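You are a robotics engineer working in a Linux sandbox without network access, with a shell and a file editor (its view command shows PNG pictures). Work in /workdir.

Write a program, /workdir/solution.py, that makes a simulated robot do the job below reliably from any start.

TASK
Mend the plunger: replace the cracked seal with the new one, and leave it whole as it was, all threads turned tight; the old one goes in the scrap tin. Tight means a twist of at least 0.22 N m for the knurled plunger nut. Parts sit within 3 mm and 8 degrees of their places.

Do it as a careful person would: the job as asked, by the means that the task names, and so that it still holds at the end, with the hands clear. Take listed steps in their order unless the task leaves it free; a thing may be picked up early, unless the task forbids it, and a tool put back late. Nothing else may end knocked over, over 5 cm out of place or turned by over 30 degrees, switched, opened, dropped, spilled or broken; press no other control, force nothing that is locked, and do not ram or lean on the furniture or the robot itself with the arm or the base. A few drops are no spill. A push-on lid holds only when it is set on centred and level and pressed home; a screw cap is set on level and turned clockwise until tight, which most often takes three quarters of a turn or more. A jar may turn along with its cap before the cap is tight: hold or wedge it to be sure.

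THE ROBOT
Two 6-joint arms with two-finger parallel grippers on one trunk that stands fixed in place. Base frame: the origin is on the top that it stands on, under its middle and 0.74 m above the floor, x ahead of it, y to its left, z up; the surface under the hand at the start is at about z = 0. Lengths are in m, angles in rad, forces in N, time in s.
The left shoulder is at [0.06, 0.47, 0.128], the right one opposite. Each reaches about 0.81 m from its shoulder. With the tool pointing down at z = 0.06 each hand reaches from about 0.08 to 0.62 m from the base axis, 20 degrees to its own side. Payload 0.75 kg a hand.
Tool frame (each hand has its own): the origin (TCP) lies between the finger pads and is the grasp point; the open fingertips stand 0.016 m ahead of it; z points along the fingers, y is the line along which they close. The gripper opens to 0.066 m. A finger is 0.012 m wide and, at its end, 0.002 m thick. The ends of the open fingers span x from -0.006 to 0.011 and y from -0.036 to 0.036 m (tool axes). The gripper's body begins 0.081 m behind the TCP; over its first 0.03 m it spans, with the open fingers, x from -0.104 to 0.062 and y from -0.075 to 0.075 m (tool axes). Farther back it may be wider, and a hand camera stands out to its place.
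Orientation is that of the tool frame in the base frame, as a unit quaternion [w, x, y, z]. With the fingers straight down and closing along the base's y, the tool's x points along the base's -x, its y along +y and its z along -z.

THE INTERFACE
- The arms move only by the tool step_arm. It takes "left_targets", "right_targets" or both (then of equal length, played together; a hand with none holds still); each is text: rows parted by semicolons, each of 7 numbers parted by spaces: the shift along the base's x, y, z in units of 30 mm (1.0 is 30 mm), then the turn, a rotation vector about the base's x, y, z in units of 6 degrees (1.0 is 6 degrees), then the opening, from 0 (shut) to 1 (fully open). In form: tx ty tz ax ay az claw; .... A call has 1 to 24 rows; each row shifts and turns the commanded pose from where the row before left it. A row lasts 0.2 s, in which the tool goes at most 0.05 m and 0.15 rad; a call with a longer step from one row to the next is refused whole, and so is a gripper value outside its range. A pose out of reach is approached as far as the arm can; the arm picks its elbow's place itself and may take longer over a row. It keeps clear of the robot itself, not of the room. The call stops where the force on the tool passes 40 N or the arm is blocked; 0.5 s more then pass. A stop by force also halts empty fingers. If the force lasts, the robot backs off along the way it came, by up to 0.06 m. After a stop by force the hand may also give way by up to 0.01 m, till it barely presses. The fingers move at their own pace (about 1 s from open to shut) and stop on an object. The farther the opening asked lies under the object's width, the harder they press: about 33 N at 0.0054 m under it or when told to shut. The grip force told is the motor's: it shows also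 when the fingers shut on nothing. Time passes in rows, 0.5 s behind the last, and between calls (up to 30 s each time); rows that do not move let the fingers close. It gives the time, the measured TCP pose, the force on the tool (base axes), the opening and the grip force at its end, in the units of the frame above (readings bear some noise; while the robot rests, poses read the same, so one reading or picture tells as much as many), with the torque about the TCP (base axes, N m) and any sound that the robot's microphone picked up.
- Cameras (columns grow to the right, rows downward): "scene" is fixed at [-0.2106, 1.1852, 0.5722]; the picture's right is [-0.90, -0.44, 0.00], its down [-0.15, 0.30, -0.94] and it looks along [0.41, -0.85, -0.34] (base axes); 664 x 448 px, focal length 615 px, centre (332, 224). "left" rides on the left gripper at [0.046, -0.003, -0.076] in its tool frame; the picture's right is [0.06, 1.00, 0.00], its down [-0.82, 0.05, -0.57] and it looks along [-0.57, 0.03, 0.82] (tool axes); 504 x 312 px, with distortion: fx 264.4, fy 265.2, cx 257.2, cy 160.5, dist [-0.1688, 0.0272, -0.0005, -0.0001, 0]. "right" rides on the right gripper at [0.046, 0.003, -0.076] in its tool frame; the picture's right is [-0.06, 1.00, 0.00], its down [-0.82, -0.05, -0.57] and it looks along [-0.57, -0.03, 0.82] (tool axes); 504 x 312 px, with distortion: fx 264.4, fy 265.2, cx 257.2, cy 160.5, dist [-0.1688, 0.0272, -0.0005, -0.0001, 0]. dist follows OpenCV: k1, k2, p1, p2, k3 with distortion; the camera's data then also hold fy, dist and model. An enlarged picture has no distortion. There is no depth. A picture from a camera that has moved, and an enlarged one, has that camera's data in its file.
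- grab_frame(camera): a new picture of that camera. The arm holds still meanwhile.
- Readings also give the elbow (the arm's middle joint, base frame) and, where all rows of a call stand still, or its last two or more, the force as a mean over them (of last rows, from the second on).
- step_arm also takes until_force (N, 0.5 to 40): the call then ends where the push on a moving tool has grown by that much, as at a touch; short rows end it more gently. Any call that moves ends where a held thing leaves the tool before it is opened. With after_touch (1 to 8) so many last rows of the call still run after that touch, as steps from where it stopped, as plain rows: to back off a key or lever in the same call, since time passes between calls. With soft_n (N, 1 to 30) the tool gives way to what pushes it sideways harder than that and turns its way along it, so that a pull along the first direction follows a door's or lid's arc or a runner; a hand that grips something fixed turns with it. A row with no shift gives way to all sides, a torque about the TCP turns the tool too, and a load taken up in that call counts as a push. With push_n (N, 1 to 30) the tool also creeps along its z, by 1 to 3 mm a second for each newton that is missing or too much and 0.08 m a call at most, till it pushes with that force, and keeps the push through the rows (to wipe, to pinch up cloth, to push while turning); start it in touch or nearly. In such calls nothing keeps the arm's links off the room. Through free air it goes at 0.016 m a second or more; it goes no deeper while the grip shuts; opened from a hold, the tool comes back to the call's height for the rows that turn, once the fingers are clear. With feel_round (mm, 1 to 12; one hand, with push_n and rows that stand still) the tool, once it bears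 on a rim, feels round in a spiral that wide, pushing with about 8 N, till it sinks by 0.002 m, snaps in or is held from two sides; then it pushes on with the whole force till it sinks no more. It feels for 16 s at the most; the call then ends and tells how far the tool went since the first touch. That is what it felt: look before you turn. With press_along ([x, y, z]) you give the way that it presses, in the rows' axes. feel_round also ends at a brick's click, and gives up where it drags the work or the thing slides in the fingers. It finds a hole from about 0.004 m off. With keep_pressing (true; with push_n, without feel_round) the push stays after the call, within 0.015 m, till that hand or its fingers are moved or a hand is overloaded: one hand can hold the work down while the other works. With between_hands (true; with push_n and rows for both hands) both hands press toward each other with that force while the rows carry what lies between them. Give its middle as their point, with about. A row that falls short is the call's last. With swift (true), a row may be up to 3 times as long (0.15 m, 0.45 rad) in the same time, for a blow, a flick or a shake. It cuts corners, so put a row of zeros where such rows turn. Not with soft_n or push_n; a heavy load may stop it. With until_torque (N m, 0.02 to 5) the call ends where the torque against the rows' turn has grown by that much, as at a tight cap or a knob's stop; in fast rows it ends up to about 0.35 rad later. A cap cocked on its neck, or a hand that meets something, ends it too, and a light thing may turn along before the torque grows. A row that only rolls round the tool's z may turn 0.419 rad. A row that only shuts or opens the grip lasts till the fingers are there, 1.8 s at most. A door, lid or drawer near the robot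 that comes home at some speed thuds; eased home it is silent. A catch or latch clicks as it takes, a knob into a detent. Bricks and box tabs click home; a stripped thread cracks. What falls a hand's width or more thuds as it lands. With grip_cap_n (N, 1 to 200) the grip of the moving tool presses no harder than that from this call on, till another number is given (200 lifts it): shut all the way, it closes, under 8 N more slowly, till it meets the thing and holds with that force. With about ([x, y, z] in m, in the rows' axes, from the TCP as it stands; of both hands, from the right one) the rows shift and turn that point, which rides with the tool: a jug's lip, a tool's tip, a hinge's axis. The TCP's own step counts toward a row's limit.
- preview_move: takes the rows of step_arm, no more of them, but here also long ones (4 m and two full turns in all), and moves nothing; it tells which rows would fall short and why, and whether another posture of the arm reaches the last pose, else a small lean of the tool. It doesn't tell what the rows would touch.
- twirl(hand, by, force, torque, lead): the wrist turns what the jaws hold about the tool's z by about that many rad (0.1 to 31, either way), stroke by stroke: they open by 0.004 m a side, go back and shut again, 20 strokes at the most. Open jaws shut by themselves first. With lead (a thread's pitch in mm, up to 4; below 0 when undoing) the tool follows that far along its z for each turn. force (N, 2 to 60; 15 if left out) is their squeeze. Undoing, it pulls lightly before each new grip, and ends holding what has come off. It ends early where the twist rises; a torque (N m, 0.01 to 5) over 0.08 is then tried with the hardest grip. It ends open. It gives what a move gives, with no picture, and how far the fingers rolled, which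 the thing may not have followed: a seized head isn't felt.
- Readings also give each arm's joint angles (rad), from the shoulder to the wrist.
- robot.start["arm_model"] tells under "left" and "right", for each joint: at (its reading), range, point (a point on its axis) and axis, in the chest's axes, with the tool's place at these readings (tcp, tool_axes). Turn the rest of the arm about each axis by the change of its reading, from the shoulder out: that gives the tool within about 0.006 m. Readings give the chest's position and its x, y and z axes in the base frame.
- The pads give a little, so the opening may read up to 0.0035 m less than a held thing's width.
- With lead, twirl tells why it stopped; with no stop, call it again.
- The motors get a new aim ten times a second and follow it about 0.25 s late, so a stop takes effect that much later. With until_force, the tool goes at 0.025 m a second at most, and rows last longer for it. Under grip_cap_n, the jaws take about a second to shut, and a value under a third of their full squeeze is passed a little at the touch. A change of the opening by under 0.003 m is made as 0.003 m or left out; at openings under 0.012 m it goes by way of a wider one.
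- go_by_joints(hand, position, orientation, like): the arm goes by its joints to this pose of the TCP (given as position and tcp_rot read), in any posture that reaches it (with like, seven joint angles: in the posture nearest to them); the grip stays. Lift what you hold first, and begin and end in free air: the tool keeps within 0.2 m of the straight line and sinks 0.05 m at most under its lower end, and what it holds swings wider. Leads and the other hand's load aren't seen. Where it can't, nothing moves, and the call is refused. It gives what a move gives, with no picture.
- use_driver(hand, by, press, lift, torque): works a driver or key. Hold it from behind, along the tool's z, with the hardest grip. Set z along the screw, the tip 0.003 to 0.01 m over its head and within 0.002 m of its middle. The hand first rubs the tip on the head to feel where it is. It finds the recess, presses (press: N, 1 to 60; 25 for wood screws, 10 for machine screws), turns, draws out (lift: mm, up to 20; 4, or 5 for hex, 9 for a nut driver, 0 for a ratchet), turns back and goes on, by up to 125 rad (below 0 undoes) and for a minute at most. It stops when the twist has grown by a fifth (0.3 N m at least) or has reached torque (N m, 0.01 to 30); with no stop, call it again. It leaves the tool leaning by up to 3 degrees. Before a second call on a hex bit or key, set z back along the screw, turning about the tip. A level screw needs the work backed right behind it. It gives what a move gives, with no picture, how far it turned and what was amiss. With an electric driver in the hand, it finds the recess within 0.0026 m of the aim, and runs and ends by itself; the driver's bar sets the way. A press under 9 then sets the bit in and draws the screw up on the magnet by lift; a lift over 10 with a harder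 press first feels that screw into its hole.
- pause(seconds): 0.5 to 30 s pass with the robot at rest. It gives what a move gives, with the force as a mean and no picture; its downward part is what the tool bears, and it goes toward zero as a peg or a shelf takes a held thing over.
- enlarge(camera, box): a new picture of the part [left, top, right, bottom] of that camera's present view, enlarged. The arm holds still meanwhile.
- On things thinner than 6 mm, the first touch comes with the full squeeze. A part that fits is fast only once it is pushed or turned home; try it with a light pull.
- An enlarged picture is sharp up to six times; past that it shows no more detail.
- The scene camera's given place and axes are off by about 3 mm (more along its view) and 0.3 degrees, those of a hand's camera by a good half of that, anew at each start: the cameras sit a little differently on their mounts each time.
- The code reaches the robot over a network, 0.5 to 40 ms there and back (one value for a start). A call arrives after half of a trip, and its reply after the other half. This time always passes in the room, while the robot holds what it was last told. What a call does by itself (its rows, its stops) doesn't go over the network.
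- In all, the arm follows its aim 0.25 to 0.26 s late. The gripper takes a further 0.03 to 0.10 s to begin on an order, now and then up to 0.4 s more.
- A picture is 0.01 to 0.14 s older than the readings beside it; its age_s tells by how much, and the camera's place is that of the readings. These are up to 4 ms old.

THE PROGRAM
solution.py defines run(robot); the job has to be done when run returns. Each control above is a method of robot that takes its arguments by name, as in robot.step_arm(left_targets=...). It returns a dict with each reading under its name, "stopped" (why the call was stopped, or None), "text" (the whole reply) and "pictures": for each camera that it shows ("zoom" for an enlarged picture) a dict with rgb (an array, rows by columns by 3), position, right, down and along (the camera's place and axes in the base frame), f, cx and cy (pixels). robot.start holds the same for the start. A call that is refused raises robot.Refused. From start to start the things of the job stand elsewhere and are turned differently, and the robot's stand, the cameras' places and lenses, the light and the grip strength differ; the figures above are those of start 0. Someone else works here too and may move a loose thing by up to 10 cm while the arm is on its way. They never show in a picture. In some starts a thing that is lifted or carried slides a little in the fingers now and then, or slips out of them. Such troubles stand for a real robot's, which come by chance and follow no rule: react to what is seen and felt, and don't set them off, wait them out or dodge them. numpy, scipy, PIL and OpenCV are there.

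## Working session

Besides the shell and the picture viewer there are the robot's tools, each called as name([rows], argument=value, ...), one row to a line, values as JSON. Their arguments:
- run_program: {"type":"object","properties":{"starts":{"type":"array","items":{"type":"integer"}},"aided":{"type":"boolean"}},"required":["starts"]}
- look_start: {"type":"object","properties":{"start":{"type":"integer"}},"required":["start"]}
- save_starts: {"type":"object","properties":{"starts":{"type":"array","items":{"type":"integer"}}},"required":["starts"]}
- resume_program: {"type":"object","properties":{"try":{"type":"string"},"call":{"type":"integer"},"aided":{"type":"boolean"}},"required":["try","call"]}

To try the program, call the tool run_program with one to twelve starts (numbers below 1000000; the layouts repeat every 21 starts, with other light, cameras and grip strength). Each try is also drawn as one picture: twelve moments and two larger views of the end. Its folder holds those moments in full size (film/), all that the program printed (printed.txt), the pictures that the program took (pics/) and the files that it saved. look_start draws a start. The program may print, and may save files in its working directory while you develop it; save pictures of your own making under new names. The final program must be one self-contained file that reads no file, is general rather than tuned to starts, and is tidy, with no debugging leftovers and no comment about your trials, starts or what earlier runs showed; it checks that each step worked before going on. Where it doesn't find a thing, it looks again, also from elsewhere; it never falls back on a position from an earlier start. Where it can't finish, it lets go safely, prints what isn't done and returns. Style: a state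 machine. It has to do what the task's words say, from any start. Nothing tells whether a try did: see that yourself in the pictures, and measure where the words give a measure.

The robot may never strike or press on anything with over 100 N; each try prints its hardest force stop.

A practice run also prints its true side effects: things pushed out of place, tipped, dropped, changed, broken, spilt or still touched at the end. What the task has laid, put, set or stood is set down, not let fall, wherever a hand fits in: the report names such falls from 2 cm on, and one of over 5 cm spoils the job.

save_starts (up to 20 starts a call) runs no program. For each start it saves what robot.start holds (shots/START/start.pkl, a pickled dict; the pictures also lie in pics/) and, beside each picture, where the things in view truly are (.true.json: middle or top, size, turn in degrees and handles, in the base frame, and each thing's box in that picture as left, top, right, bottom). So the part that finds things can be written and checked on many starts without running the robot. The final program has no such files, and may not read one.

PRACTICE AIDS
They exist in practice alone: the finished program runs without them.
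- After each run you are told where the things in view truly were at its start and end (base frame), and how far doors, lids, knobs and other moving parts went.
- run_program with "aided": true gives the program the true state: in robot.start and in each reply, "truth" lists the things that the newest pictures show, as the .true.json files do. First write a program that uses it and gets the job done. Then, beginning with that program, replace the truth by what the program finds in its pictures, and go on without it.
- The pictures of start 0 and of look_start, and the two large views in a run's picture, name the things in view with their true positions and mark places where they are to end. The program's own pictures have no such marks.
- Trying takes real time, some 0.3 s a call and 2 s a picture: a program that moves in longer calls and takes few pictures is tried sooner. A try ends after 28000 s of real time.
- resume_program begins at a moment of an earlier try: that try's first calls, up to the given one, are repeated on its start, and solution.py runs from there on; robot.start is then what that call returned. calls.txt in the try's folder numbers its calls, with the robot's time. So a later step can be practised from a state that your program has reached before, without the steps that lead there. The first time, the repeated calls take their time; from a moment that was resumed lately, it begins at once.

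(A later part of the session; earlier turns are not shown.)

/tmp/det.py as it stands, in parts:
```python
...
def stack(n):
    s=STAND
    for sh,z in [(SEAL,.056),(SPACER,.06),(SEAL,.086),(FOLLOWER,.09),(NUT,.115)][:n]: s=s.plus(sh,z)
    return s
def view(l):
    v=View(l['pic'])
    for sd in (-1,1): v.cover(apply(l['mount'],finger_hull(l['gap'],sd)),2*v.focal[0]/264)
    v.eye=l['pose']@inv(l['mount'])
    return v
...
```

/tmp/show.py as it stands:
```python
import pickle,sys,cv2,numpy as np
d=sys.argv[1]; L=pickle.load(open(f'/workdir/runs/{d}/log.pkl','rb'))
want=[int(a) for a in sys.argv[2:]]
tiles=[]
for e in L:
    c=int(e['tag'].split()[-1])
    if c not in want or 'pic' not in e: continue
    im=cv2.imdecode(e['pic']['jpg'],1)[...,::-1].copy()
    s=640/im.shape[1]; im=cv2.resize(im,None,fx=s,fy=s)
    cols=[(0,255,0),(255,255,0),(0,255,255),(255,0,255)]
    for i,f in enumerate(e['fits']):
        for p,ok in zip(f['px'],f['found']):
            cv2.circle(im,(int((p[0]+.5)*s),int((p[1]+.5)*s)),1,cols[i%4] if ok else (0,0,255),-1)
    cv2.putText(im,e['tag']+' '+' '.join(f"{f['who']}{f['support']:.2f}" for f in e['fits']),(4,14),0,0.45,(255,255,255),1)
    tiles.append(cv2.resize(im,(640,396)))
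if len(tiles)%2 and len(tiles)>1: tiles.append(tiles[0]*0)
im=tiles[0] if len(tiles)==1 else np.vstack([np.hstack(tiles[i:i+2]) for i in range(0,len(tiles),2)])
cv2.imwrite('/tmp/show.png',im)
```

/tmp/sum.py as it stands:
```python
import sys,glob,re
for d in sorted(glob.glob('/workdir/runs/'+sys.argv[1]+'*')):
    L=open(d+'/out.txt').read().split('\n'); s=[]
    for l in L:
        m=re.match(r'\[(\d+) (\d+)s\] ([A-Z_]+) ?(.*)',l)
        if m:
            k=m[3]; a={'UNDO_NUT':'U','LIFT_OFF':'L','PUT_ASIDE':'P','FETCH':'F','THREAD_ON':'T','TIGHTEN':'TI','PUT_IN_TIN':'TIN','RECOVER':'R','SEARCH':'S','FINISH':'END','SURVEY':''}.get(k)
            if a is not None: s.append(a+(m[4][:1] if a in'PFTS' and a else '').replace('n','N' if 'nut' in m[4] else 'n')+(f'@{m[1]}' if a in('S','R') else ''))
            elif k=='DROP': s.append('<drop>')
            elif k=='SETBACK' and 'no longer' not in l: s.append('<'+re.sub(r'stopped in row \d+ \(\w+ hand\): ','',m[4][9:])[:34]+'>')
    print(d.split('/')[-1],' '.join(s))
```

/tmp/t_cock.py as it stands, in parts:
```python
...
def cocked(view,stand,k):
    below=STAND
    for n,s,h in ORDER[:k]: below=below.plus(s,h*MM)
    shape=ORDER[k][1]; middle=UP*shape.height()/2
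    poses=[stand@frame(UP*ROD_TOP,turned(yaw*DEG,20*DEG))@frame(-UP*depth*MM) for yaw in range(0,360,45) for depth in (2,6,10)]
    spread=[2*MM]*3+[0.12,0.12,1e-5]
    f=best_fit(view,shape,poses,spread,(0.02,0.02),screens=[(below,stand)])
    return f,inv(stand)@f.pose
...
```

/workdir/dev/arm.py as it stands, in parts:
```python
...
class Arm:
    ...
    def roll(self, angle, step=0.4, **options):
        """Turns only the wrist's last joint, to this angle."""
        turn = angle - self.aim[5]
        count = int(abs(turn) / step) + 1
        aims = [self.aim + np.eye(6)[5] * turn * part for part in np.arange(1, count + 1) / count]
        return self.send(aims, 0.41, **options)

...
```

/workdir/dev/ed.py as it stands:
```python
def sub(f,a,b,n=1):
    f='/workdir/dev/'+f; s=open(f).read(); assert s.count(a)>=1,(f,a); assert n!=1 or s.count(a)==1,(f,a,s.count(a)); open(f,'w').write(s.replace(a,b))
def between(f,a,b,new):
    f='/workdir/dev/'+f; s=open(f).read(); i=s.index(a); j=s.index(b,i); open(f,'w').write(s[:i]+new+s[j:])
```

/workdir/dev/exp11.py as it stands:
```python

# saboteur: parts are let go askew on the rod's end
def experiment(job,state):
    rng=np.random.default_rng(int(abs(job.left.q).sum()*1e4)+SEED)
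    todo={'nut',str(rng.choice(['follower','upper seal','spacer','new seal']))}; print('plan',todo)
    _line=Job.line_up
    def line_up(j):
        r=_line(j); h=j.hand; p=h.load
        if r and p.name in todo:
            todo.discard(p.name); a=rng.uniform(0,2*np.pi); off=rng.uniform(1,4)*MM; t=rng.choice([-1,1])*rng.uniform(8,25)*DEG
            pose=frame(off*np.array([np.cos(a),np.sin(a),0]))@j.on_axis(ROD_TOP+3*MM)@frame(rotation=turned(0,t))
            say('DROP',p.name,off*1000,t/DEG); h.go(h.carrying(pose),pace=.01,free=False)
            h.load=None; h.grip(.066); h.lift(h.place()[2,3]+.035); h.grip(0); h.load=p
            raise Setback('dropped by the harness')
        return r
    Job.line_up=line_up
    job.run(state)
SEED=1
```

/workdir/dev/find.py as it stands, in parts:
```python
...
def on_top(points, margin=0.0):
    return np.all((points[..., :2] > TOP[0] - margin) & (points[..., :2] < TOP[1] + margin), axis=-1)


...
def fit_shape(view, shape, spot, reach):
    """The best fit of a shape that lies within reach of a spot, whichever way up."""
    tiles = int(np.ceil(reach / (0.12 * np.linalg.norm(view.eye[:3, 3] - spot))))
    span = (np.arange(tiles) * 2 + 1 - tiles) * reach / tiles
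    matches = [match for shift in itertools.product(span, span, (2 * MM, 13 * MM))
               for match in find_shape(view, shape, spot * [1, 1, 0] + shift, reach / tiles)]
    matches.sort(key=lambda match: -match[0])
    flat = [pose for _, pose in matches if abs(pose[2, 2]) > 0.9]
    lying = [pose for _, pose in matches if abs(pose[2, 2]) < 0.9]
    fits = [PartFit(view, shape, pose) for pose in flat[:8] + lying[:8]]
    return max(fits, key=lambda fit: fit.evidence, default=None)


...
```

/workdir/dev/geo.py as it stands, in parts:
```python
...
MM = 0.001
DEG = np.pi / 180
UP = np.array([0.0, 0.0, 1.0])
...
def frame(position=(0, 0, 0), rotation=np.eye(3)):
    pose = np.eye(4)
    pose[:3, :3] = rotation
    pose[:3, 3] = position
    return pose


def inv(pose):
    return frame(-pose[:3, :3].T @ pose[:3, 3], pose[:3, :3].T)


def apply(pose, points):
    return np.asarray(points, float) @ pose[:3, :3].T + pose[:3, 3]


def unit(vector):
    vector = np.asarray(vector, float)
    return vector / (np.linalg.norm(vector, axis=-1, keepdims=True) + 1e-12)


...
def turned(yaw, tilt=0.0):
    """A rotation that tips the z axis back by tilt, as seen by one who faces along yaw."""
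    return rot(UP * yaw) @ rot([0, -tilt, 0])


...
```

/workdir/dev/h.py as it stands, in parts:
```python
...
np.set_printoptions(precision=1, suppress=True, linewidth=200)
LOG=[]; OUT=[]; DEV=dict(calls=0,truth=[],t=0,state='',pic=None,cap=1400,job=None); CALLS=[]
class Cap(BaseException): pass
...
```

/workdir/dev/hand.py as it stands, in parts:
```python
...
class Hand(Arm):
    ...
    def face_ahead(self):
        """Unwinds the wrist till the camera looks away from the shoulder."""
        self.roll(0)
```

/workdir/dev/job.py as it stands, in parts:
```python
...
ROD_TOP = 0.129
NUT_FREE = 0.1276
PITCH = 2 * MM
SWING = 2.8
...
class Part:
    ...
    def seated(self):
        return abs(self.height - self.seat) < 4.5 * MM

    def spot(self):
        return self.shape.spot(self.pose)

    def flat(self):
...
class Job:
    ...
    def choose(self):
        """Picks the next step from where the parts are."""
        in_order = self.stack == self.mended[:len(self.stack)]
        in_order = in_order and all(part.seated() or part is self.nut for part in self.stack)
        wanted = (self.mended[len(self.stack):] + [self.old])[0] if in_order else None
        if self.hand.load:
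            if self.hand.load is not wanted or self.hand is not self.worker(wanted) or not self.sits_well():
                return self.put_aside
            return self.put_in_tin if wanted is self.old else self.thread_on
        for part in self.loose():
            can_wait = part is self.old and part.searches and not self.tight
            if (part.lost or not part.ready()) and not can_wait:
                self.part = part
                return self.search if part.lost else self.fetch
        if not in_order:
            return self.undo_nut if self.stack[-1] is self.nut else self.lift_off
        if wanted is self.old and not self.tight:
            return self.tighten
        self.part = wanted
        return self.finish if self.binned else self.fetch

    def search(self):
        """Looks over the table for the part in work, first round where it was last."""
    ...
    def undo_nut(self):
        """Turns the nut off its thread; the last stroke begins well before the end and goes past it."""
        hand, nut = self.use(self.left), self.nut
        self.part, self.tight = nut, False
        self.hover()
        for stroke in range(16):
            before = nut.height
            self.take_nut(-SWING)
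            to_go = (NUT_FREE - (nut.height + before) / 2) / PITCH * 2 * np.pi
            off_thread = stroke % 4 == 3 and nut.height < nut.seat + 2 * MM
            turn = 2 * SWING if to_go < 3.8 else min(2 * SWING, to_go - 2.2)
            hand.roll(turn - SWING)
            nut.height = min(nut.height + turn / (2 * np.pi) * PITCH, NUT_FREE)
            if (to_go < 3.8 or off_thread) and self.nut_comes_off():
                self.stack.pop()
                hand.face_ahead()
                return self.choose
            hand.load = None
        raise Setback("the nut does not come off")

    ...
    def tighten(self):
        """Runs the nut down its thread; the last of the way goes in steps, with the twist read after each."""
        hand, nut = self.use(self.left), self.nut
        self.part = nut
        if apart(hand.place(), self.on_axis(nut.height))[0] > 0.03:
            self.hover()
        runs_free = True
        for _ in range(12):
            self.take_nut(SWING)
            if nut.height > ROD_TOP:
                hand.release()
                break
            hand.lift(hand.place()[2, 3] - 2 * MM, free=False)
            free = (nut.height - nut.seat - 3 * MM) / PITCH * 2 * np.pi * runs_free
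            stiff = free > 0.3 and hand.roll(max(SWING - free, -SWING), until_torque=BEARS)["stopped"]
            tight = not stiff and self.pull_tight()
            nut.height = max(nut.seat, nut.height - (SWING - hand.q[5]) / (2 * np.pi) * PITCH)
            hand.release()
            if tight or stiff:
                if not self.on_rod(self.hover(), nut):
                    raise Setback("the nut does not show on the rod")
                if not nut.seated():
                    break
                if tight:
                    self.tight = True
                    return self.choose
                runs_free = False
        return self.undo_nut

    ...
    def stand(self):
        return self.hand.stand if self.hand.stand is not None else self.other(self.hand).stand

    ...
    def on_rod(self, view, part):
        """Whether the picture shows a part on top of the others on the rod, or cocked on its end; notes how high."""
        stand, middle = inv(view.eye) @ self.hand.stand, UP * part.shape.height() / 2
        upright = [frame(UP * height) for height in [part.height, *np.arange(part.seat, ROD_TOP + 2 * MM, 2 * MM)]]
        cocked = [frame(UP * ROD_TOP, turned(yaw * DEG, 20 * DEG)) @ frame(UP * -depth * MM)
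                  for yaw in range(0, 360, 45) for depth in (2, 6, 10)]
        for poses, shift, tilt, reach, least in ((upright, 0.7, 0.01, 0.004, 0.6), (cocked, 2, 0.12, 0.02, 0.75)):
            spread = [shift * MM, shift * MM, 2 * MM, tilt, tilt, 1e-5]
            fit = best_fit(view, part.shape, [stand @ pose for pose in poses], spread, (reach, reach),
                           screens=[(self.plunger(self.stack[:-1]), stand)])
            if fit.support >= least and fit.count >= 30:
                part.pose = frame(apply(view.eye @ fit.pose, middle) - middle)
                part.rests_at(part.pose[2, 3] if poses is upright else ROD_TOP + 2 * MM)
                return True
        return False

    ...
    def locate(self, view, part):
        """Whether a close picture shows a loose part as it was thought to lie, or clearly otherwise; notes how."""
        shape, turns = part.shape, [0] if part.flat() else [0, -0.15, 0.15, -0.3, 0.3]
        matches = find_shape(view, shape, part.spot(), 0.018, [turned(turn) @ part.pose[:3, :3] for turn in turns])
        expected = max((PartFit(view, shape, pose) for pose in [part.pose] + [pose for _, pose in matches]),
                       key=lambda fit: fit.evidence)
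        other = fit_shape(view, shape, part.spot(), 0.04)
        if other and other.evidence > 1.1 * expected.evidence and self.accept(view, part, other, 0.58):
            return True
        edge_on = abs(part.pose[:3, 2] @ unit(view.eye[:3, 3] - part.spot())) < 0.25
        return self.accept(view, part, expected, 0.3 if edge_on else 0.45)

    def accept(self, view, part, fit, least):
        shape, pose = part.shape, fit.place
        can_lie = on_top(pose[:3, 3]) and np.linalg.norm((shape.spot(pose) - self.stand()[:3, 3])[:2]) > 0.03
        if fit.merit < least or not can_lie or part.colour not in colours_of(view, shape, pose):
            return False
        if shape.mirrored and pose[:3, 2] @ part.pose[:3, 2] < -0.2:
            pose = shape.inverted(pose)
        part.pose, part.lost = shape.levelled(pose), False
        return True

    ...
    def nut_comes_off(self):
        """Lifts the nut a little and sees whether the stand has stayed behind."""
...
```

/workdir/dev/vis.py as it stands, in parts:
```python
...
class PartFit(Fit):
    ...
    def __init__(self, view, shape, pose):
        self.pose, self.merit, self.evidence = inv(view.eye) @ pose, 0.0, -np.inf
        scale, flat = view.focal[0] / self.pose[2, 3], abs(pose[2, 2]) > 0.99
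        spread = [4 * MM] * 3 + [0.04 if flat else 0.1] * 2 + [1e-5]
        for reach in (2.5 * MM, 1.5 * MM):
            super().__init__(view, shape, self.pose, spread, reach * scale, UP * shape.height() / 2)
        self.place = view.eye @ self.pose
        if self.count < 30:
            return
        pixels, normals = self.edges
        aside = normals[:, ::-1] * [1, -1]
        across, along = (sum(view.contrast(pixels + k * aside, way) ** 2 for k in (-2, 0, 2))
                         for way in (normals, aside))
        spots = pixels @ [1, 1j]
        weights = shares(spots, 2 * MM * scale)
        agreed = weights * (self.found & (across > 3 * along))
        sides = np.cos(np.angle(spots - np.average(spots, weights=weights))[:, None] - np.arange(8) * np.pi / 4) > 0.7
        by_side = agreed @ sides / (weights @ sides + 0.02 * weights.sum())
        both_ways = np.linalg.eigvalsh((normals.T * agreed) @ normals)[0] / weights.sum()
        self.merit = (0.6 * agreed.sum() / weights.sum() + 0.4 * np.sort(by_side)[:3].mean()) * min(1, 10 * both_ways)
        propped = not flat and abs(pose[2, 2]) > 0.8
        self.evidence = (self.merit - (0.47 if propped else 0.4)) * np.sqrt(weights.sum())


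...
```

run_program(starts=[2,7,11,14,17,19], aided=true)

```text
start 2: the program ran to its end; ended at 645 s after 527 calls; force stops 0; side effects: none; picture: runs/029_start2/film.png
truly, at the start (base frame, m): plunger stand middle [0.388, 0.065, 0.065], turned -118.0 degrees; seal middle [0.438, 0.37, 0.017], turned 121.0 degrees; brass spacer middle [0.388, 0.065, 0.073], turned -118.0 degrees; seal middle [0.388, 0.065, 0.094], turned -118.0 degrees; brass follower middle [0.388, 0.065, 0.102], turned -118.0 degrees; knurled plunger nut middle [0.388, 0.065, 0.123], turned -118.0 degrees; cracked seal middle [0.388, 0.065, 0.064], turned -118.0 degrees; scrap tin top [0.362, -0.118, 0.004], turned -85.0 degrees; scrap tin middle [0.362, -0.118, 0.018], turned -85.0 degrees; plunger parts board middle [0.333, 0.34, 0.008], turned -90.0 degrees; plunger leaflet middle [0.619, 0.074, 0.133], turned -89.0 degrees
truly, at the end (base frame, m): plunger stand middle [0.388, 0.065, 0.065], turned -118.0 degrees; seal middle [0.389, 0.065, 0.064], turned 158.0 degrees; brass spacer middle [0.388, 0.065, 0.073], turned 103.0 degrees; seal middle [0.389, 0.065, 0.094], turned -124.0 degrees; brass follower middle [0.388, 0.065, 0.102], turned -111.0 degrees; knurled plunger nut middle [0.388, 0.065, 0.123], turned -120.0 degrees; cracked seal middle [0.362, -0.115, 0.012], turned -86.0 degrees; scrap tin top [0.362, -0.118, 0.004], turned -85.0 degrees; plunger parts board middle [0.333, 0.34, 0.008], turned -90.0 degrees; brown shorts middle [0.311, -0.532, 0.032], its own corners (two of the hem, then the upper outer ends) [[0.268, -0.493, 0.001], [0.288, -0.6, 0.001], [0.316, -0.611, 0.023], [0.225, -0.5, 0.001]], the middle of its top edge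 [0.325, -0.612, 0.051], 21% lying open; scrap tin middle [0.362, -0.118, 0.018], turned -85.0 degrees
plan {'nut', 'spacer'}
Setback in put_aside: stopped in row 10 (left hand): the held thing left the tool; the commanded pose is now the measured one
Setback in thread_on: dropped by the harness
Setback in thread_on: dropped by the harness
Done: the new seal is in, the nut is tight and the cracked seal lies in the tin.
cpu 56 looks 95

start 7: the program ran to its end; ended at 592 s after 502 calls; force stops 0; side effects: none; picture: runs/029_start7/film.png
truly, at the start (base frame, m): plunger stand middle [0.408, 0.081, 0.065], turned -74.0 degrees; seal middle [0.435, 0.417, 0.017], turned -175.0 degrees; brass spacer middle [0.408, 0.081, 0.073], turned -74.0 degrees; seal middle [0.408, 0.081, 0.094], turned -74.0 degrees; brass follower middle [0.408, 0.081, 0.102], turned -74.0 degrees; knurled plunger nut middle [0.408, 0.081, 0.123], turned -74.0 degrees; cracked seal middle [0.408, 0.081, 0.064], turned -74.0 degrees; scrap tin top [0.35, -0.104, 0.004], turned -76.0 degrees; scrap tin middle [0.35, -0.104, 0.018], turned -76.0 degrees; plunger leaflet middle [0.611, 0.118, 0.133], turned -91.0 degrees; plunger parts board middle [0.329, 0.389, 0.008], turned -91.0 degrees
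truly, at the end (base frame, m): plunger stand middle [0.408, 0.081, 0.065], turned -74.0 degrees; seal middle [0.408, 0.081, 0.064], turned -151.0 degrees; brass spacer middle [0.408, 0.081, 0.073], turned -86.0 degrees; seal middle [0.407, 0.081, 0.094], turned -90.0 degrees; brass follower middle [0.407, 0.081, 0.102], turned -75.0 degrees; knurled plunger nut middle [0.408, 0.081, 0.123], turned 67.0 degrees; cracked seal middle [0.351, -0.105, 0.012], turned -44.0 degrees; scrap tin top [0.35, -0.104, 0.004], turned -76.0 degrees; plunger parts board middle [0.329, 0.389, 0.008], turned -91.0 degrees; brown shorts middle [0.311, -0.482, 0.032], its own corners (two of the hem, then the upper outer ends) [[0.268, -0.443, 0.001], [0.288, -0.55, 0.001], [0.316, -0.561, 0.023], [0.225, -0.45, 0.001]], the middle of its top edge [0.324, -0.562, 0.051], 21% lying open; scrap tin middle [0.35, -0.104, 0.018], turned -76.0 degrees; filter bowl middle [0.321, 0.485, -0.162], turned -90.0 degrees
plan {'nut', 'spacer'}
Setback in thread_on: dropped by the harness
Setback in thread_on: dropped by the harness
Done: the new seal is in, the nut is tight and the cracked seal lies in the tin.
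cpu 50 looks 90

start 11: the program ran to its end; ended at 1401 s after 634 calls; force stops 0; side effects: none; picture: runs/029_start11/film.png
truly, at the start (base frame, m): plunger stand middle [0.389, 0.151, 0.065], turned -128.0 degrees; seal middle [0.337, 0.481, 0.017], turned -147.0 degrees; brass spacer middle [0.389, 0.151, 0.073], turned -128.0 degrees; seal middle [0.389, 0.151, 0.094], turned -128.0 degrees; brass follower middle [0.389, 0.151, 0.102], turned -128.0 degrees; knurled plunger nut middle [0.389, 0.151, 0.123], turned -128.0 degrees; cracked seal middle [0.389, 0.151, 0.064], turned -128.0 degrees; scrap tin top [0.384, -0.037, 0.004], turned -95.0 degrees; scrap tin middle [0.384, -0.037, 0.018], turned -95.0 degrees; plunger parts board middle [0.333, 0.44, 0.008], turned -90.0 degrees; plunger leaflet middle [0.619, 0.168, 0.133], turned -90.0 degrees
truly, at the end (base frame, m): plunger stand middle [0.389, 0.151, 0.065], turned -128.0 degrees; seal middle [0.389, 0.151, 0.064], turned -121.0 degrees; brass spacer middle [0.39, 0.15, 0.073], turned -149.0 degrees; seal middle [0.389, 0.151, 0.094], turned -112.0 degrees; brass follower middle [0.39, 0.151, 0.103], turned -115.0 degrees; knurled plunger nut middle [0.382, 0.153, 0.131], turned -99.0 degrees; cracked seal middle [0.208, -0.005, 0.008], turned -157.0 degrees; scrap tin top [0.384, -0.037, 0.004], turned -95.0 degrees; plunger parts board middle [0.333, 0.44, 0.008], turned -90.0 degrees; scrap tin middle [0.384, -0.037, 0.018], turned -95.0 degrees; brown shorts middle [0.311, -0.432, 0.032], its own corners (two of the hem, then the upper outer ends) [[0.268, -0.393, 0.001], [0.288, -0.5, 0.001], [0.316, -0.511, 0.023], [0.225, -0.4, 0.001]], the middle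 of its top edge [0.324, -0.512, 0.051], 21% lying open; plunger leaflet middle [0.619, 0.168, 0.133], turned -90.0 degrees
truly, parts that move: jar sealer switch turns from 0 (shut) to 50 (open) degrees: -0 at the start, -0 to -0 on the way, -0 at the end
plan {'nut', 'follower'}
Setback in thread_on: dropped by the harness
Setback in thread_on: dropped by the harness
Setback in search: the nut is not to be seen within reach
Setback in search: the nut is not to be seen within reach
CAPPED
cpu 435 looks 237

start 14: the program ran to its end; ended at 563 s after 490 calls; force stops 0; side effects: none; picture: runs/029_start14/film.png
truly, at the start (base frame, m): plunger stand middle [0.383, 0.099, 0.065], turned -71.0 degrees; seal middle [0.406, 0.372, 0.017], turned 20.0 degrees; brass spacer middle [0.383, 0.099, 0.073], turned -71.0 degrees; seal middle [0.383, 0.099, 0.094], turned -71.0 degrees; brass follower middle [0.383, 0.099, 0.102], turned -71.0 degrees; knurled plunger nut middle [0.383, 0.099, 0.123], turned -71.0 degrees; cracked seal middle [0.383, 0.099, 0.064], turned -71.0 degrees; scrap tin top [0.4, -0.089, 0.004], turned -108.0 degrees; scrap tin middle [0.4, -0.089, 0.018], turned -108.0 degrees; plunger parts board middle [0.335, 0.397, 0.008], turned -90.0 degrees; plunger leaflet middle [0.613, 0.12, 0.133], turned -90.0 degrees
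truly, at the end (base frame, m): plunger stand middle [0.382, 0.099, 0.065], turned -71.0 degrees; seal middle [0.382, 0.099, 0.064], turned 36.0 degrees; brass spacer middle [0.383, 0.099, 0.073], turned -92.0 degrees; seal middle [0.382, 0.099, 0.094], turned -86.0 degrees; brass follower middle [0.382, 0.099, 0.102], turned -72.0 degrees; knurled plunger nut middle [0.382, 0.099, 0.123], turned -106.0 degrees; cracked seal middle [0.402, -0.087, 0.012], turned -45.0 degrees; scrap tin top [0.4, -0.089, 0.004], turned -108.0 degrees; plunger parts board middle [0.335, 0.397, 0.008], turned -90.0 degrees; brown shorts middle [0.311, -0.482, 0.032], its own corners (two of the hem, then the upper outer ends) [[0.268, -0.443, 0.001], [0.288, -0.55, 0.001], [0.316, -0.561, 0.023], [0.225, -0.45, 0.001]], the middle of its top edge [0.325, -0.562, 0.051], 21% lying open; scrap tin middle [0.4, -0.089, 0.018], turned -108.0 degrees
plan {'nut', 'spacer'}
Setback in thread_on: dropped by the harness
Setback in thread_on: dropped by the harness
Done: the new seal is in, the nut is tight and the cracked seal lies in the tin.
cpu 37 looks 81

start 17: the program ran to its end; ended at 1401 s after 682 calls; force stops 1, the hardest at 45 N; side effects: none; picture: runs/029_start17/film.png
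truly, at the start (base frame, m): plunger stand middle [0.402, 0.124, 0.065], turned -75.0 degrees; seal middle [0.329, 0.393, 0.017], turned 80.0 degrees; brass spacer middle [0.402, 0.124, 0.073], turned -75.0 degrees; seal middle [0.402, 0.124, 0.094], turned -75.0 degrees; brass follower middle [0.402, 0.124, 0.102], turned -75.0 degrees; knurled plunger nut middle [0.402, 0.124, 0.123], turned -75.0 degrees; cracked seal middle [0.402, 0.124, 0.064], turned -75.0 degrees; scrap tin top [0.399, -0.09, 0.004], turned -58.0 degrees; scrap tin middle [0.399, -0.09, 0.018], turned -58.0 degrees; plunger parts board middle [0.334, 0.436, 0.008], turned -90.0 degrees; plunger leaflet middle [0.617, 0.087, 0.133], turned -91.0 degrees
truly, at the end (base frame, m): plunger stand middle [0.402, 0.124, 0.065], turned -75.0 degrees; seal middle [0.402, 0.124, 0.064], turned 95.0 degrees; brass spacer middle [0.402, 0.124, 0.073], turned -90.0 degrees; seal middle [0.401, 0.124, 0.094], turned -71.0 degrees; brass follower middle [0.402, 0.124, 0.103], turned -72.0 degrees; knurled plunger nut middle [0.405, 0.118, 0.131], turned -169.0 degrees; cracked seal middle [0.197, -0.019, 0.008], turned -104.0 degrees; plunger parts board middle [0.334, 0.436, 0.008], turned -90.0 degrees; brown shorts middle [0.311, -0.482, 0.032], its own corners (two of the hem, then the upper outer ends) [[0.268, -0.443, 0.001], [0.288, -0.55, 0.001], [0.316, -0.561, 0.023], [0.225, -0.45, 0.001]], the middle of its top edge [0.325, -0.562, 0.051], 21% lying open; filter bowl middle [0.321, 0.485, -0.162], turned -90.0 degrees; scrap tin middle [0.399, -0.09, 0.018], turned -58.0 degrees
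plan {'follower', 'nut'}
Setback in thread_on: dropped by the harness
Setback in thread_on: dropped by the harness
Setback in search: the nut is not to be seen within reach
Setback in fetch: stopped in row 1 (left hand): the force on the tool passed its limit at 45 N (the readings are from after the stop); the commanded pose is now the measured one
CAPPED
cpu 413 looks 232

start 19: the program ran to its end; ended at 587 s after 524 calls; force stops 0; side effects: none; picture: runs/029_start19/film.png
truly, at the start (base frame, m): plunger stand middle [0.388, 0.066, 0.065], turned -73.0 degrees; seal middle [0.324, 0.281, 0.017], turned 95.0 degrees; brass spacer middle [0.388, 0.066, 0.073], turned -73.0 degrees; seal middle [0.388, 0.066, 0.094], turned -73.0 degrees; brass follower middle [0.388, 0.066, 0.102], turned -73.0 degrees; knurled plunger nut middle [0.388, 0.066, 0.123], turned -73.0 degrees; cracked seal middle [0.388, 0.066, 0.064], turned -73.0 degrees; scrap tin top [0.341, -0.141, 0.004], turned -70.0 degrees; scrap tin middle [0.341, -0.141, 0.018], turned -70.0 degrees; plunger parts board middle [0.333, 0.34, 0.008], turned -90.0 degrees; plunger leaflet middle [0.618, 0.073, 0.133], turned -88.0 degrees
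truly, at the end (base frame, m): plunger stand middle [0.388, 0.066, 0.065], turned -73.0 degrees; seal middle [0.388, 0.065, 0.064], turned 110.0 degrees; brass spacer middle [0.388, 0.066, 0.073], turned -88.0 degrees; seal middle [0.388, 0.065, 0.094], turned -92.0 degrees; brass follower middle [0.388, 0.065, 0.102], turned -57.0 degrees; knurled plunger nut middle [0.388, 0.066, 0.123], turned -118.0 degrees; cracked seal middle [0.34, -0.142, 0.012], turned -49.0 degrees; scrap tin top [0.341, -0.141, 0.004], turned -70.0 degrees; plunger parts board middle [0.333, 0.34, 0.008], turned -90.0 degrees; brown shorts middle [0.311, -0.532, 0.032], its own corners (two of the hem, then the upper outer ends) [[0.268, -0.493, 0.001], [0.288, -0.6, 0.001], [0.316, -0.611, 0.023], [0.225, -0.5, 0.001]], the middle of its top edge [0.324, -0.612, 0.051], 21% lying open; scrap tin middle [0.341, -0.141, 0.018], turned -70.0 degrees
plan {'nut', 'follower'}
Setback in thread_on: dropped by the harness
Setback in thread_on: dropped by the harness
Done: the new seal is in, the nut is tight and the cracked seal lies in the tin.
cpu 42 looks 83
```

```bash
cd /workdir && python3 /tmp/sum.py 029; for s in 2 7 11 14 17 19; do echo == $s; grep -A7 "DROP" runs/029_start$s/out.txt | grep -E "DROP|on_rod|candid" | cut -c1-130; done; grep -E "er nut" runs/029_start11/out.txt | tail -1;  grep -E "er nut" runs/029_start17/out.txt | tail -1; grep -E "identify nut True|locate nut|SETBACK" runs/029_start17/out.txt | tail -12 | cut -c1-150
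```

```text
029_start11  Sn@5 U PN L Pf L Pu L Ps L Pc Fn Tn Fs Ts Fu Su@201 Fu Tu Ff Tf <drop> <dropped by the harness')> R@248 FN TN <drop> <dropped by the harness')> R@276 SN@284 <the nut is not to be seen within r> R@410 SN@416 <the nut is not to be seen within r> R@546 SN@552 FN SN@596
029_start14  Sn@5 U PN L Pf L Pu L Ps L Pc Fn Tn Fs Ts <drop> <dropped by the harness')> R@212 L Ts Fu Tu Ff Tf FN TN <drop> <dropped by the harness')> R@328 TI Fc TIN END
029_start17  Sn@7 U PN L Pf L Pu L Ps L Pc Fn Tn Fs Ts Fu Su@212 Fu Tu Ff Tf <drop> <dropped by the harness')> R@259 L Tf Pf Ff Tf FN TN <drop> <dropped by the harness')> R@331 SN@339 <the nut is not to be seen within r> R@466 SN@472 FN <the force on the tool passed its l> R@579 FN SN@588
029_start19  Sn@5 U PN L Pf L Pu L Ps L Pc Fn Tn Fs Ts Fu Tu Ff Tf <drop> <dropped by the harness')> R@290 Sf@298 Ff Tf FN TN <drop> <dropped by the harness')> R@364 TI Fc TIN END
029_start2  Sn@5 U PN L Pf L Pu L Ps <the held thing left the tool; the > R@135 Ss@141 Fs Ps L Pc Fn Tn Fs Ts <drop> <dropped by the harness')> R@224 Ss@232 Fs Ps Fs Ts Fu Tu Ff Tf FN TN <drop> <dropped by the harness')> R@373 TI Fc TIN END
029_start7  Sn@5 U PN L Pf L Pu L Ps L Pc Fn Tn Fs Ts <drop> <dropped by the harness')> R@206 Fu Tu Ff Tf FN TN <drop> <dropped by the harness')> R@300 SN@308 FN PN FN TN TI Fc TIN END
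== 2
[220 300s] DROP spacer 3.1911503681792146 17.008628902000353
[232 316s]    on_rod spacer False [-10.7   9.4   0. ] s0.28/131
[234 319s]    candidates spacer ['[462.3 -24.6  -2.7]', '[253.4 151.2  -5.7]'] spacer[281, 331, 29]t90/-77.0
[369 467s] DROP nut 2.992380475100084 -18.506555180034294
[381 484s]    on_rod nut True [ -0.4   0.5 128.1] s0.88/162
== 7
[202 261s] DROP spacer 2.05150832654845 14.21694384044454
[214 277s]    on_rod spacer True [-0.9  0.3 61.9] s0.85/100
[296 352s] DROP nut 3.990989828052991 -8.94486965912905
[308 369s]    on_rod nut False [-3.5 -2.8  0. ] s0.57/146
[310 371s]    candidates nut ['[397.7  75.9  12.1]'] er nut[344, 119, 32]t90/-117.0
== 11
[244 317s] DROP follower 2.5934891809537133 -21.460992555475485
[256 335s]    on_rod follower True [ 1.2 -0.9 92.9] s0.86/140
[272 351s] DROP nut 3.156416480327711 24.83493301030155
[284 367s]    on_rod nut False [-6.6  6.6  0. ] s0.44/143
[286 370s]    candidates nut [] er nut[383, 154, 131]t39/-94.0
[288 374s]    candidates nut ['[593.1  -6.    1.6]'] er nut[383, 154, 131]t39/-94.0
== 14
[208 268s] DROP spacer 3.053852188809515 22.992797740541484
[220 285s]    on_rod spacer True [ -4.7  -2.  124. ] s0.93/165
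[223 287s]    on_rod spacer True [ -4.7  -2.1 123.8] s0.93/164
[324 378s] DROP nut 2.8698558963962046 -21.002341920898722
[336 395s]    on_rod nut True [ -0.1   0.2 128.4] s0.94/162
== 17
[255 317s] DROP follower 2.9075942117264293 -14.895913629595988
[267 334s]    on_rod follower True [  2.   -4.9 121.8] s0.84/160
[270 336s]    on_rod follower True [  2.1  -4.9 121.9] s0.86/160
[327 390s] DROP nut 2.8019123585848247 -23.003370701911614
[339 407s]    on_rod nut False [ 6.3 -9.7  0. ] s0.41/143
[341 410s]    candidates nut ['[599.6 126.8  16.4]', '[490.2  22.5   3.7]', '[401.8 125.4  14. ]'] er nut[405, 119, 131]t38/-170.0
== 19
[286 329s] DROP follower 3.377507696888948 22.426569123508095
[298 346s]    on_rod follower False [-0.6 10.6  0. ] s0.38/158
[300 348s]    candidates follower ['[486.8 118.5  -2. ]'] llower[485, 115, 13]
[360 406s] DROP nut 2.66916827275792 20.189015139445313
[372 423s]    on_rod nut True [ -0.2   0.7 127.6] s0.90/147
[631 1391s]    candidates nut ['[605.9 385.   12. ]'] er nut[382, 153, 131]t40/-99.0
[681 1393s]    candidates nut [] er nut[405, 118, 131]t38/-169.0
[385 519s]    identify nut True [596.5 134.6  15.7] [582.5 135.   18.1] t20/32 m0.67
[466 785s] SETBACK Setback('the nut is not to be seen within reach')
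[475 800s]    identify nut True [576.1 -46.6  11.3] [592.5 -39.   -0.6] t24/-173 m0.77
[479 809s]    identify nut True [586.2 126.1  14. ] [584.3 128.   15.7] t23/36 m0.77
[529 947s]    identify nut True [583.  135.   20.2] [582.1 135.9  19.8] t19/29 m0.68
[563 1060s]    identify nut True [341.5 135.8   1.5] [342.3 123.8  -9.6] t77/-165 m0.70
[566 1071s]    locate nut True [359.  109.3 -24.7] t92/-165 m0.67 er nut[405, 119, 131]t38/-170.0
[568 1073s]    locate nut True [361.9 111.9 -28. ] t95/-165 m0.84 er nut[405, 119, 131]t38/-170.0
[570 1074s]    locate nut True [361.9 112.6 -28.3] t97/-165 m0.85 er nut[405, 119, 131]t38/-170.0
[579 1082s] SETBACK Setback('stopped in row 1 (left hand): the force on the tool passed its limit at 45 N (the readings are from after the stop); the 
[588 1098s]    locate nut False [361.9 112.6 -28.3] t97/-165 m0.06 er nut[405, 118, 131]t38/-169.0
[654 1300s]    identify nut True [582.3 139.5  15.2] [582.2 135.8  18.3] t161/-153 m0.67
```

```bash
cd /workdir && sed -i 's|    poses=\[stand@frame(UP\*ROD_TOP.*|    poses=[stand@frame(UP*(ROD_TOP-depth*MM),turned(yaw*DEG,tilt*DEG)) for yaw in range(0,360,30) for tilt in (18,32,46) for depth in (3,7)]|; s|(0.02,0.02),screens|(0.03,0.03),screens|' /tmp/t_cock.py && time python3 /tmp/t_cock.py 029 028 027 024 021 | cut -c1-130; python3 /tmp/show.py 029_start17 339 563 566 570
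cat runs/01[5-9]*/out.txt runs/02*/out.txt 2>/dev/null | python3 -c "
import sys,re,numpy as np
Z=[];I=[]
for l in sys.stdin:
    m=re.search(r'locate (.*?) True \[(.*?)\]',l)
    if m: Z.append((float(m[2].split()[2]),m[1]))
    m=re.search(r'identify (.*?) True \[.*?\] \[(.*?)\]',l)
    if m and float(m[2].split()[0])<560: I.append((float(m[2].split()[2]),m[1]))
for A in (Z,I): A.sort(); print(len(A),A[:9],A[-6:])"
```

```text
spacer 56 [0.4  0.44 0.46 0.47]
upper seal 58 [0.31 0.36 0.38 0.39]
follower 55 [0.55 0.59 0.62 0.63]
nut 57 [0.6  0.64 0.67 0.69]
('021_start9', 336, 'nut', 'True', 0.69, 162, array([ -1. ,  -2.4, 123.7]), 44)
('027_start250440', 107, 'nut', 'True', 0.66, 151, array([  1.8,  -0.4, 119.8]), 46)
('021_start9', 96, 'nut', 'True', 0.66, 161, array([ -1.5,  -3.1, 124.1]), 42)
('029_start17', 91, 'nut', 'True', 0.65, 161, array([ -2. ,  -1. , 123.5]), 43)
('028_start8', 290, 'nut', 'True', 0.64, 160, array([ -2.7,  -1.2, 123.3]), 42)
('027_start398570', 366, 'nut', 'True', 0.64, 149, array([  0.7,   0.1, 119.4]), 45)
('024_start165', 299, 'nut', 'True', 0.64, 159, array([ -2.2,  -1.4, 123.2]), 43)
('021_start3', 329, 'nut', 'True', 0.64, 151, array([ -0.4,  -1. , 119.5]), 46)
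('029_start11', 284, 'nut', 'False', 0.91, 146, array([ -0.1,   0.2, 124.9]), 35)
('029_start17', 339, 'nut', 'False', 0.97, 137, array([  1.2,   0.5, 125.6]), 38)
('029_start19', 298, 'follower', 'False', 0.53, 163, array([ -4.7,  -1.1, 121.2]), 46)
('029_start2', 232, 'spacer', 'False', 0.36, 177, array([ -3.7,  -0.6, 119.9]), 44)
('029_start7', 308, 'nut', 'False', 0.62, 163, array([ -3. ,  -1.4, 124.1]), 42)
('028_start8', 349, 'nut', 'False', 0.92, 144, array([ -0.3,  -0.7, 122.6]), 20)
('028_start8', 357, 'nut', 'False', 0.94, 141, array([ -0.6,  -0.9, 123.7]), 22)
1683 [(-28.3, 'nut'), (-28.0, 'nut'), (-24.7, 'nut'), (-17.3, 'cracked seal'), (-12.4, 'cracked seal'), (-10.3, 'cracked seal'), (-10.1, 'cracked seal'), (-9.9, 'cracked seal'), (-8.1, 'cracked seal')] [(19.9, 'follower'), (20.5, 'follower'), (20.6, 'follower'), (26.1, 'upper seal'), (26.2, 'new seal'), (26.9, 'new seal')]
244 [(-9.6, 'nut'), (-3.2, 'follower'), (-2.9, 'follower'), (-2.8, 'cracked seal'), (-2.8, 'follower'), (-2.8, 'follower'), (-2.4, 'follower'), (-2.4, 'follower'), (-2.3, 'follower')] [(16.5, 'nut'), (16.8, 'follower'), (17.3, 'nut'), (18.4, 'follower'), (19.0, 'nut'), (21.8, 'upper seal')]
real	0m46.635s
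user	1m31.040s
sys	0m0.599s
```

View /tmp/show.png

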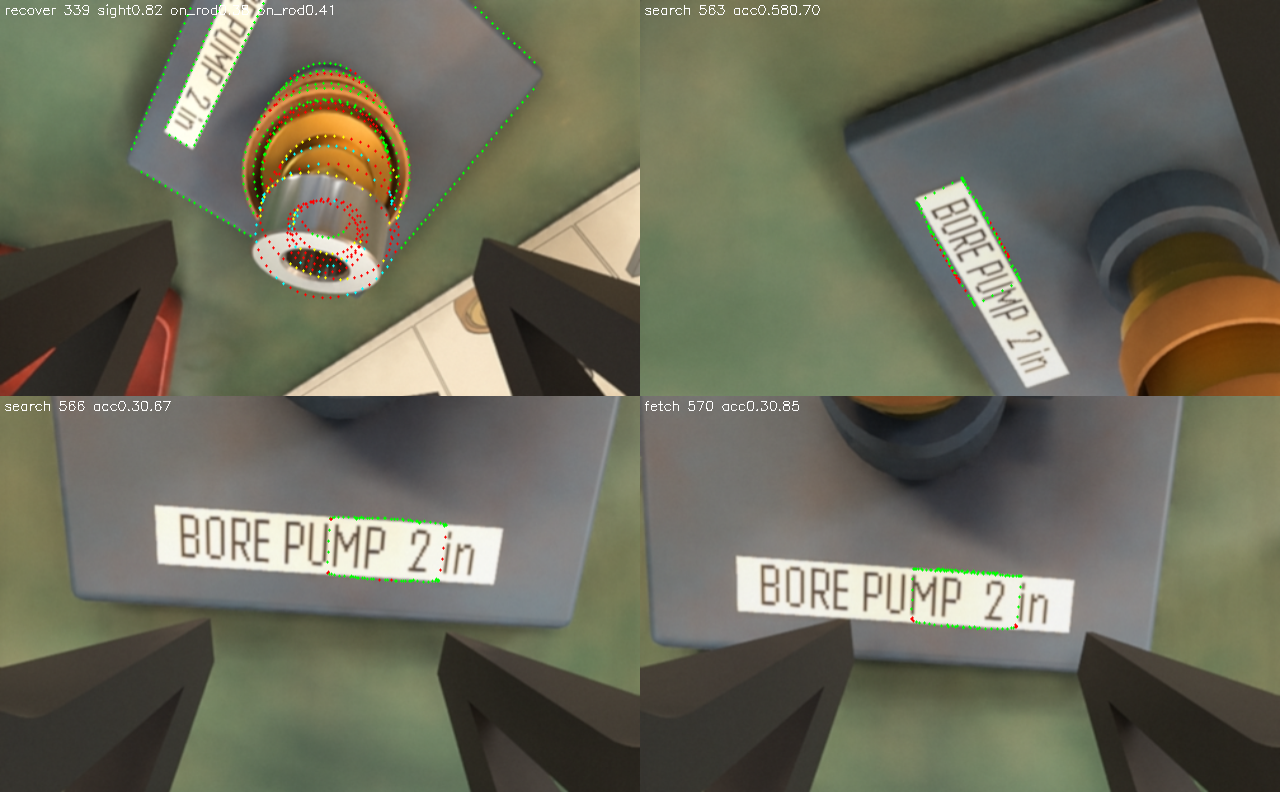

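```bash
cd /workdir/dev && cat > /tmp/e4.py <<'EOF'
import sys; sys.path.insert(0,'/workdir/dev')
from ed import *
sub('job.py','''        cocked = [frame(UP * ROD_TOP, turned(yaw * DEG, 20 * DEG)) @ frame(UP * -depth * MM)
                  for yaw in range(0, 360, 45) for depth in (2, 6, 10)]
''','''        cocked = [frame(UP * (ROD_TOP - depth * MM), turned(yaw * DEG, tilt * DEG))
                  for yaw in range(0, 360, 30) for tilt in (18, 32, 46) for depth in (3, 7)]
''')
sub('job.py','(cocked, 2, 0.12, 0.02, 0.75)','(cocked, 2, 0.12, 0.03, 0.77)')
sub('job.py','''    def spot(self):
        return self.shape.spot(self.pose)
''','''    def perched(self):
        """Whether it only hangs on the rod's end."""
        return self.height > ROD_TOP

    def spot(self):
        return self.shape.spot(self.pose)
''')
sub('job.py','''            if nut.height > ROD_TOP:
''','''            if nut.perched():
''')
sub('job.py','''all(part.seated() or part is self.nut for part in self.stack)''','''all(part.seated() or (part is self.nut and not part.perched()) for part in self.stack)''')
sub('job.py','''            hand.roll(turn - SWING)
            nut.height = min(''','''            if stroke or not nut.perched():
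                hand.roll(turn - SWING)
            nut.height = min(''')
sub('job.py','''            if (to_go < 3.8 or off_thread) and self.nut_comes_off():''','''            if (nut.height == NUT_FREE or to_go < 3.8 or off_thread) and self.nut_comes_off():''')
sub('job.py','''        edge_on = abs(part.pose[:3, 2] @ unit(view.eye[:3, 3] - part.spot())) < 0.25
        return self.accept(view, part, expected, 0.3 if edge_on else 0.45)
''','''        return self.accept(view, part, expected, 0.3 if expected.edge_on else 0.45)
''')
sub('job.py','''        shape, pose = part.shape, fit.place
        can_lie = on_top(pose[:3, 3]) and np.linalg.norm((shape.spot(pose) - self.stand()[:3, 3])[:2]) > 0.03
''','''        """Notes a fit as the part's pose if it is good, of its colour and where a part can lie."""
        shape, pose = part.shape, fit.place
        *aside, ground = apply(inv(self.stand()), shape.spot(pose))
        lowest = -0.005 if np.abs(aside).max() < 0.065 else -0.02
        can_lie = on_top(pose[:3, 3]) and np.hypot(*aside) > 0.03 and ground > lowest
''')
sub('vis.py','''        self.place = view.eye @ self.pose
''','''        self.place = view.eye @ self.pose
        self.edge_on = abs(self.pose[:3, 2] @ unit(apply(self.pose, self.pivot))) < 0.22
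''')
sub('find.py','''    """The best fit of a shape that lies within reach of a spot, whichever way up."""''','''    """The best fit of a shape that lies within reach of a spot, whichever way up, and shows its hole."""''')
sub('find.py','''    return max(fits, key=lambda fit: fit.evidence, default=None)''','''    return max((fit for fit in fits if not fit.edge_on), key=lambda fit: fit.evidence, default=None)''')
EOF
python3 /tmp/e4.py; grep -n -A26 "def undo_nut" job.py
```

```text
147:    def undo_nut(self):
148-        """Turns the nut off its thread; the last stroke begins well before the end and goes past it."""
149-        hand, nut = self.use(self.left), self.nut
150-        self.part, self.tight = nut, False
151-        self.hover()
152-        for stroke in range(16):
153-            before = nut.height
154-            self.take_nut(-SWING)
155-            to_go = (NUT_FREE - (nut.height + before) / 2) / PITCH * 2 * np.pi
156-            off_thread = stroke % 4 == 3 and nut.height < nut.seat + 2 * MM
157-            turn = 2 * SWING if to_go < 3.8 else min(2 * SWING, to_go - 2.2)
158-            if stroke or not nut.perched():
159-                hand.roll(turn - SWING)
160-            nut.height = min(nut.height + turn / (2 * np.pi) * PITCH, NUT_FREE)
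161-            if (nut.height == NUT_FREE or to_go < 3.8 or off_thread) and self.nut_comes_off():
162-                self.stack.pop()
163-                hand.face_ahead()
164-                return self.choose
165-            hand.load = None
166-        raise Setback("the nut does not come off")
167-
168-    def lift_off(self):
169-        hand, part = self.use(self.left), self.stack[-1]
170-        self.part = part
171-        hand.grip(part.neck[1] + 16 * MM)
172-        if not self.on_rod(self.hover(), part):
173-            raise Setback(f"the {part.name} does not show on the rod")
```

```bash
cd /workdir/dev && cat > /tmp/e5.py <<'EOF'
import sys; sys.path.insert(0,'/workdir/dev')
from ed import *
between('job.py','''            off_thread = stroke % 4 == 3''','''                self.stack.pop()
                hand.face_ahead()''','''            perched = stroke == 0 and nut.perched()
            off_thread = stroke % 4 == 3 and nut.height < nut.seat + 2 * MM
            turn = 2 * SWING if to_go < 3.8 else min(2 * SWING, to_go - 2.2)
            if not perched:
                hand.roll(turn - SWING)
            nut.height = min(nut.height + turn / (2 * np.pi) * PITCH, NUT_FREE)
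            if (to_go < 3.8 or perched or off_thread) and self.nut_comes_off():
''')
EOF
python3 /tmp/e5.py; sed -i "s/cap=1400/cap=1100/" h.py; sed -i 's/off=rng.uniform(1,4)\*MM; t=rng.choice(\[-1,1\])\*rng.uniform(8,25)\*DEG/off=rng.uniform(2,4.5)*MM; t=rng.choice([-1,1])*rng.uniform(15,28)*DEG/' exp11.py; cd /workdir; ./build.sh exp11.py
```

```text
1927 ../solution.py
```

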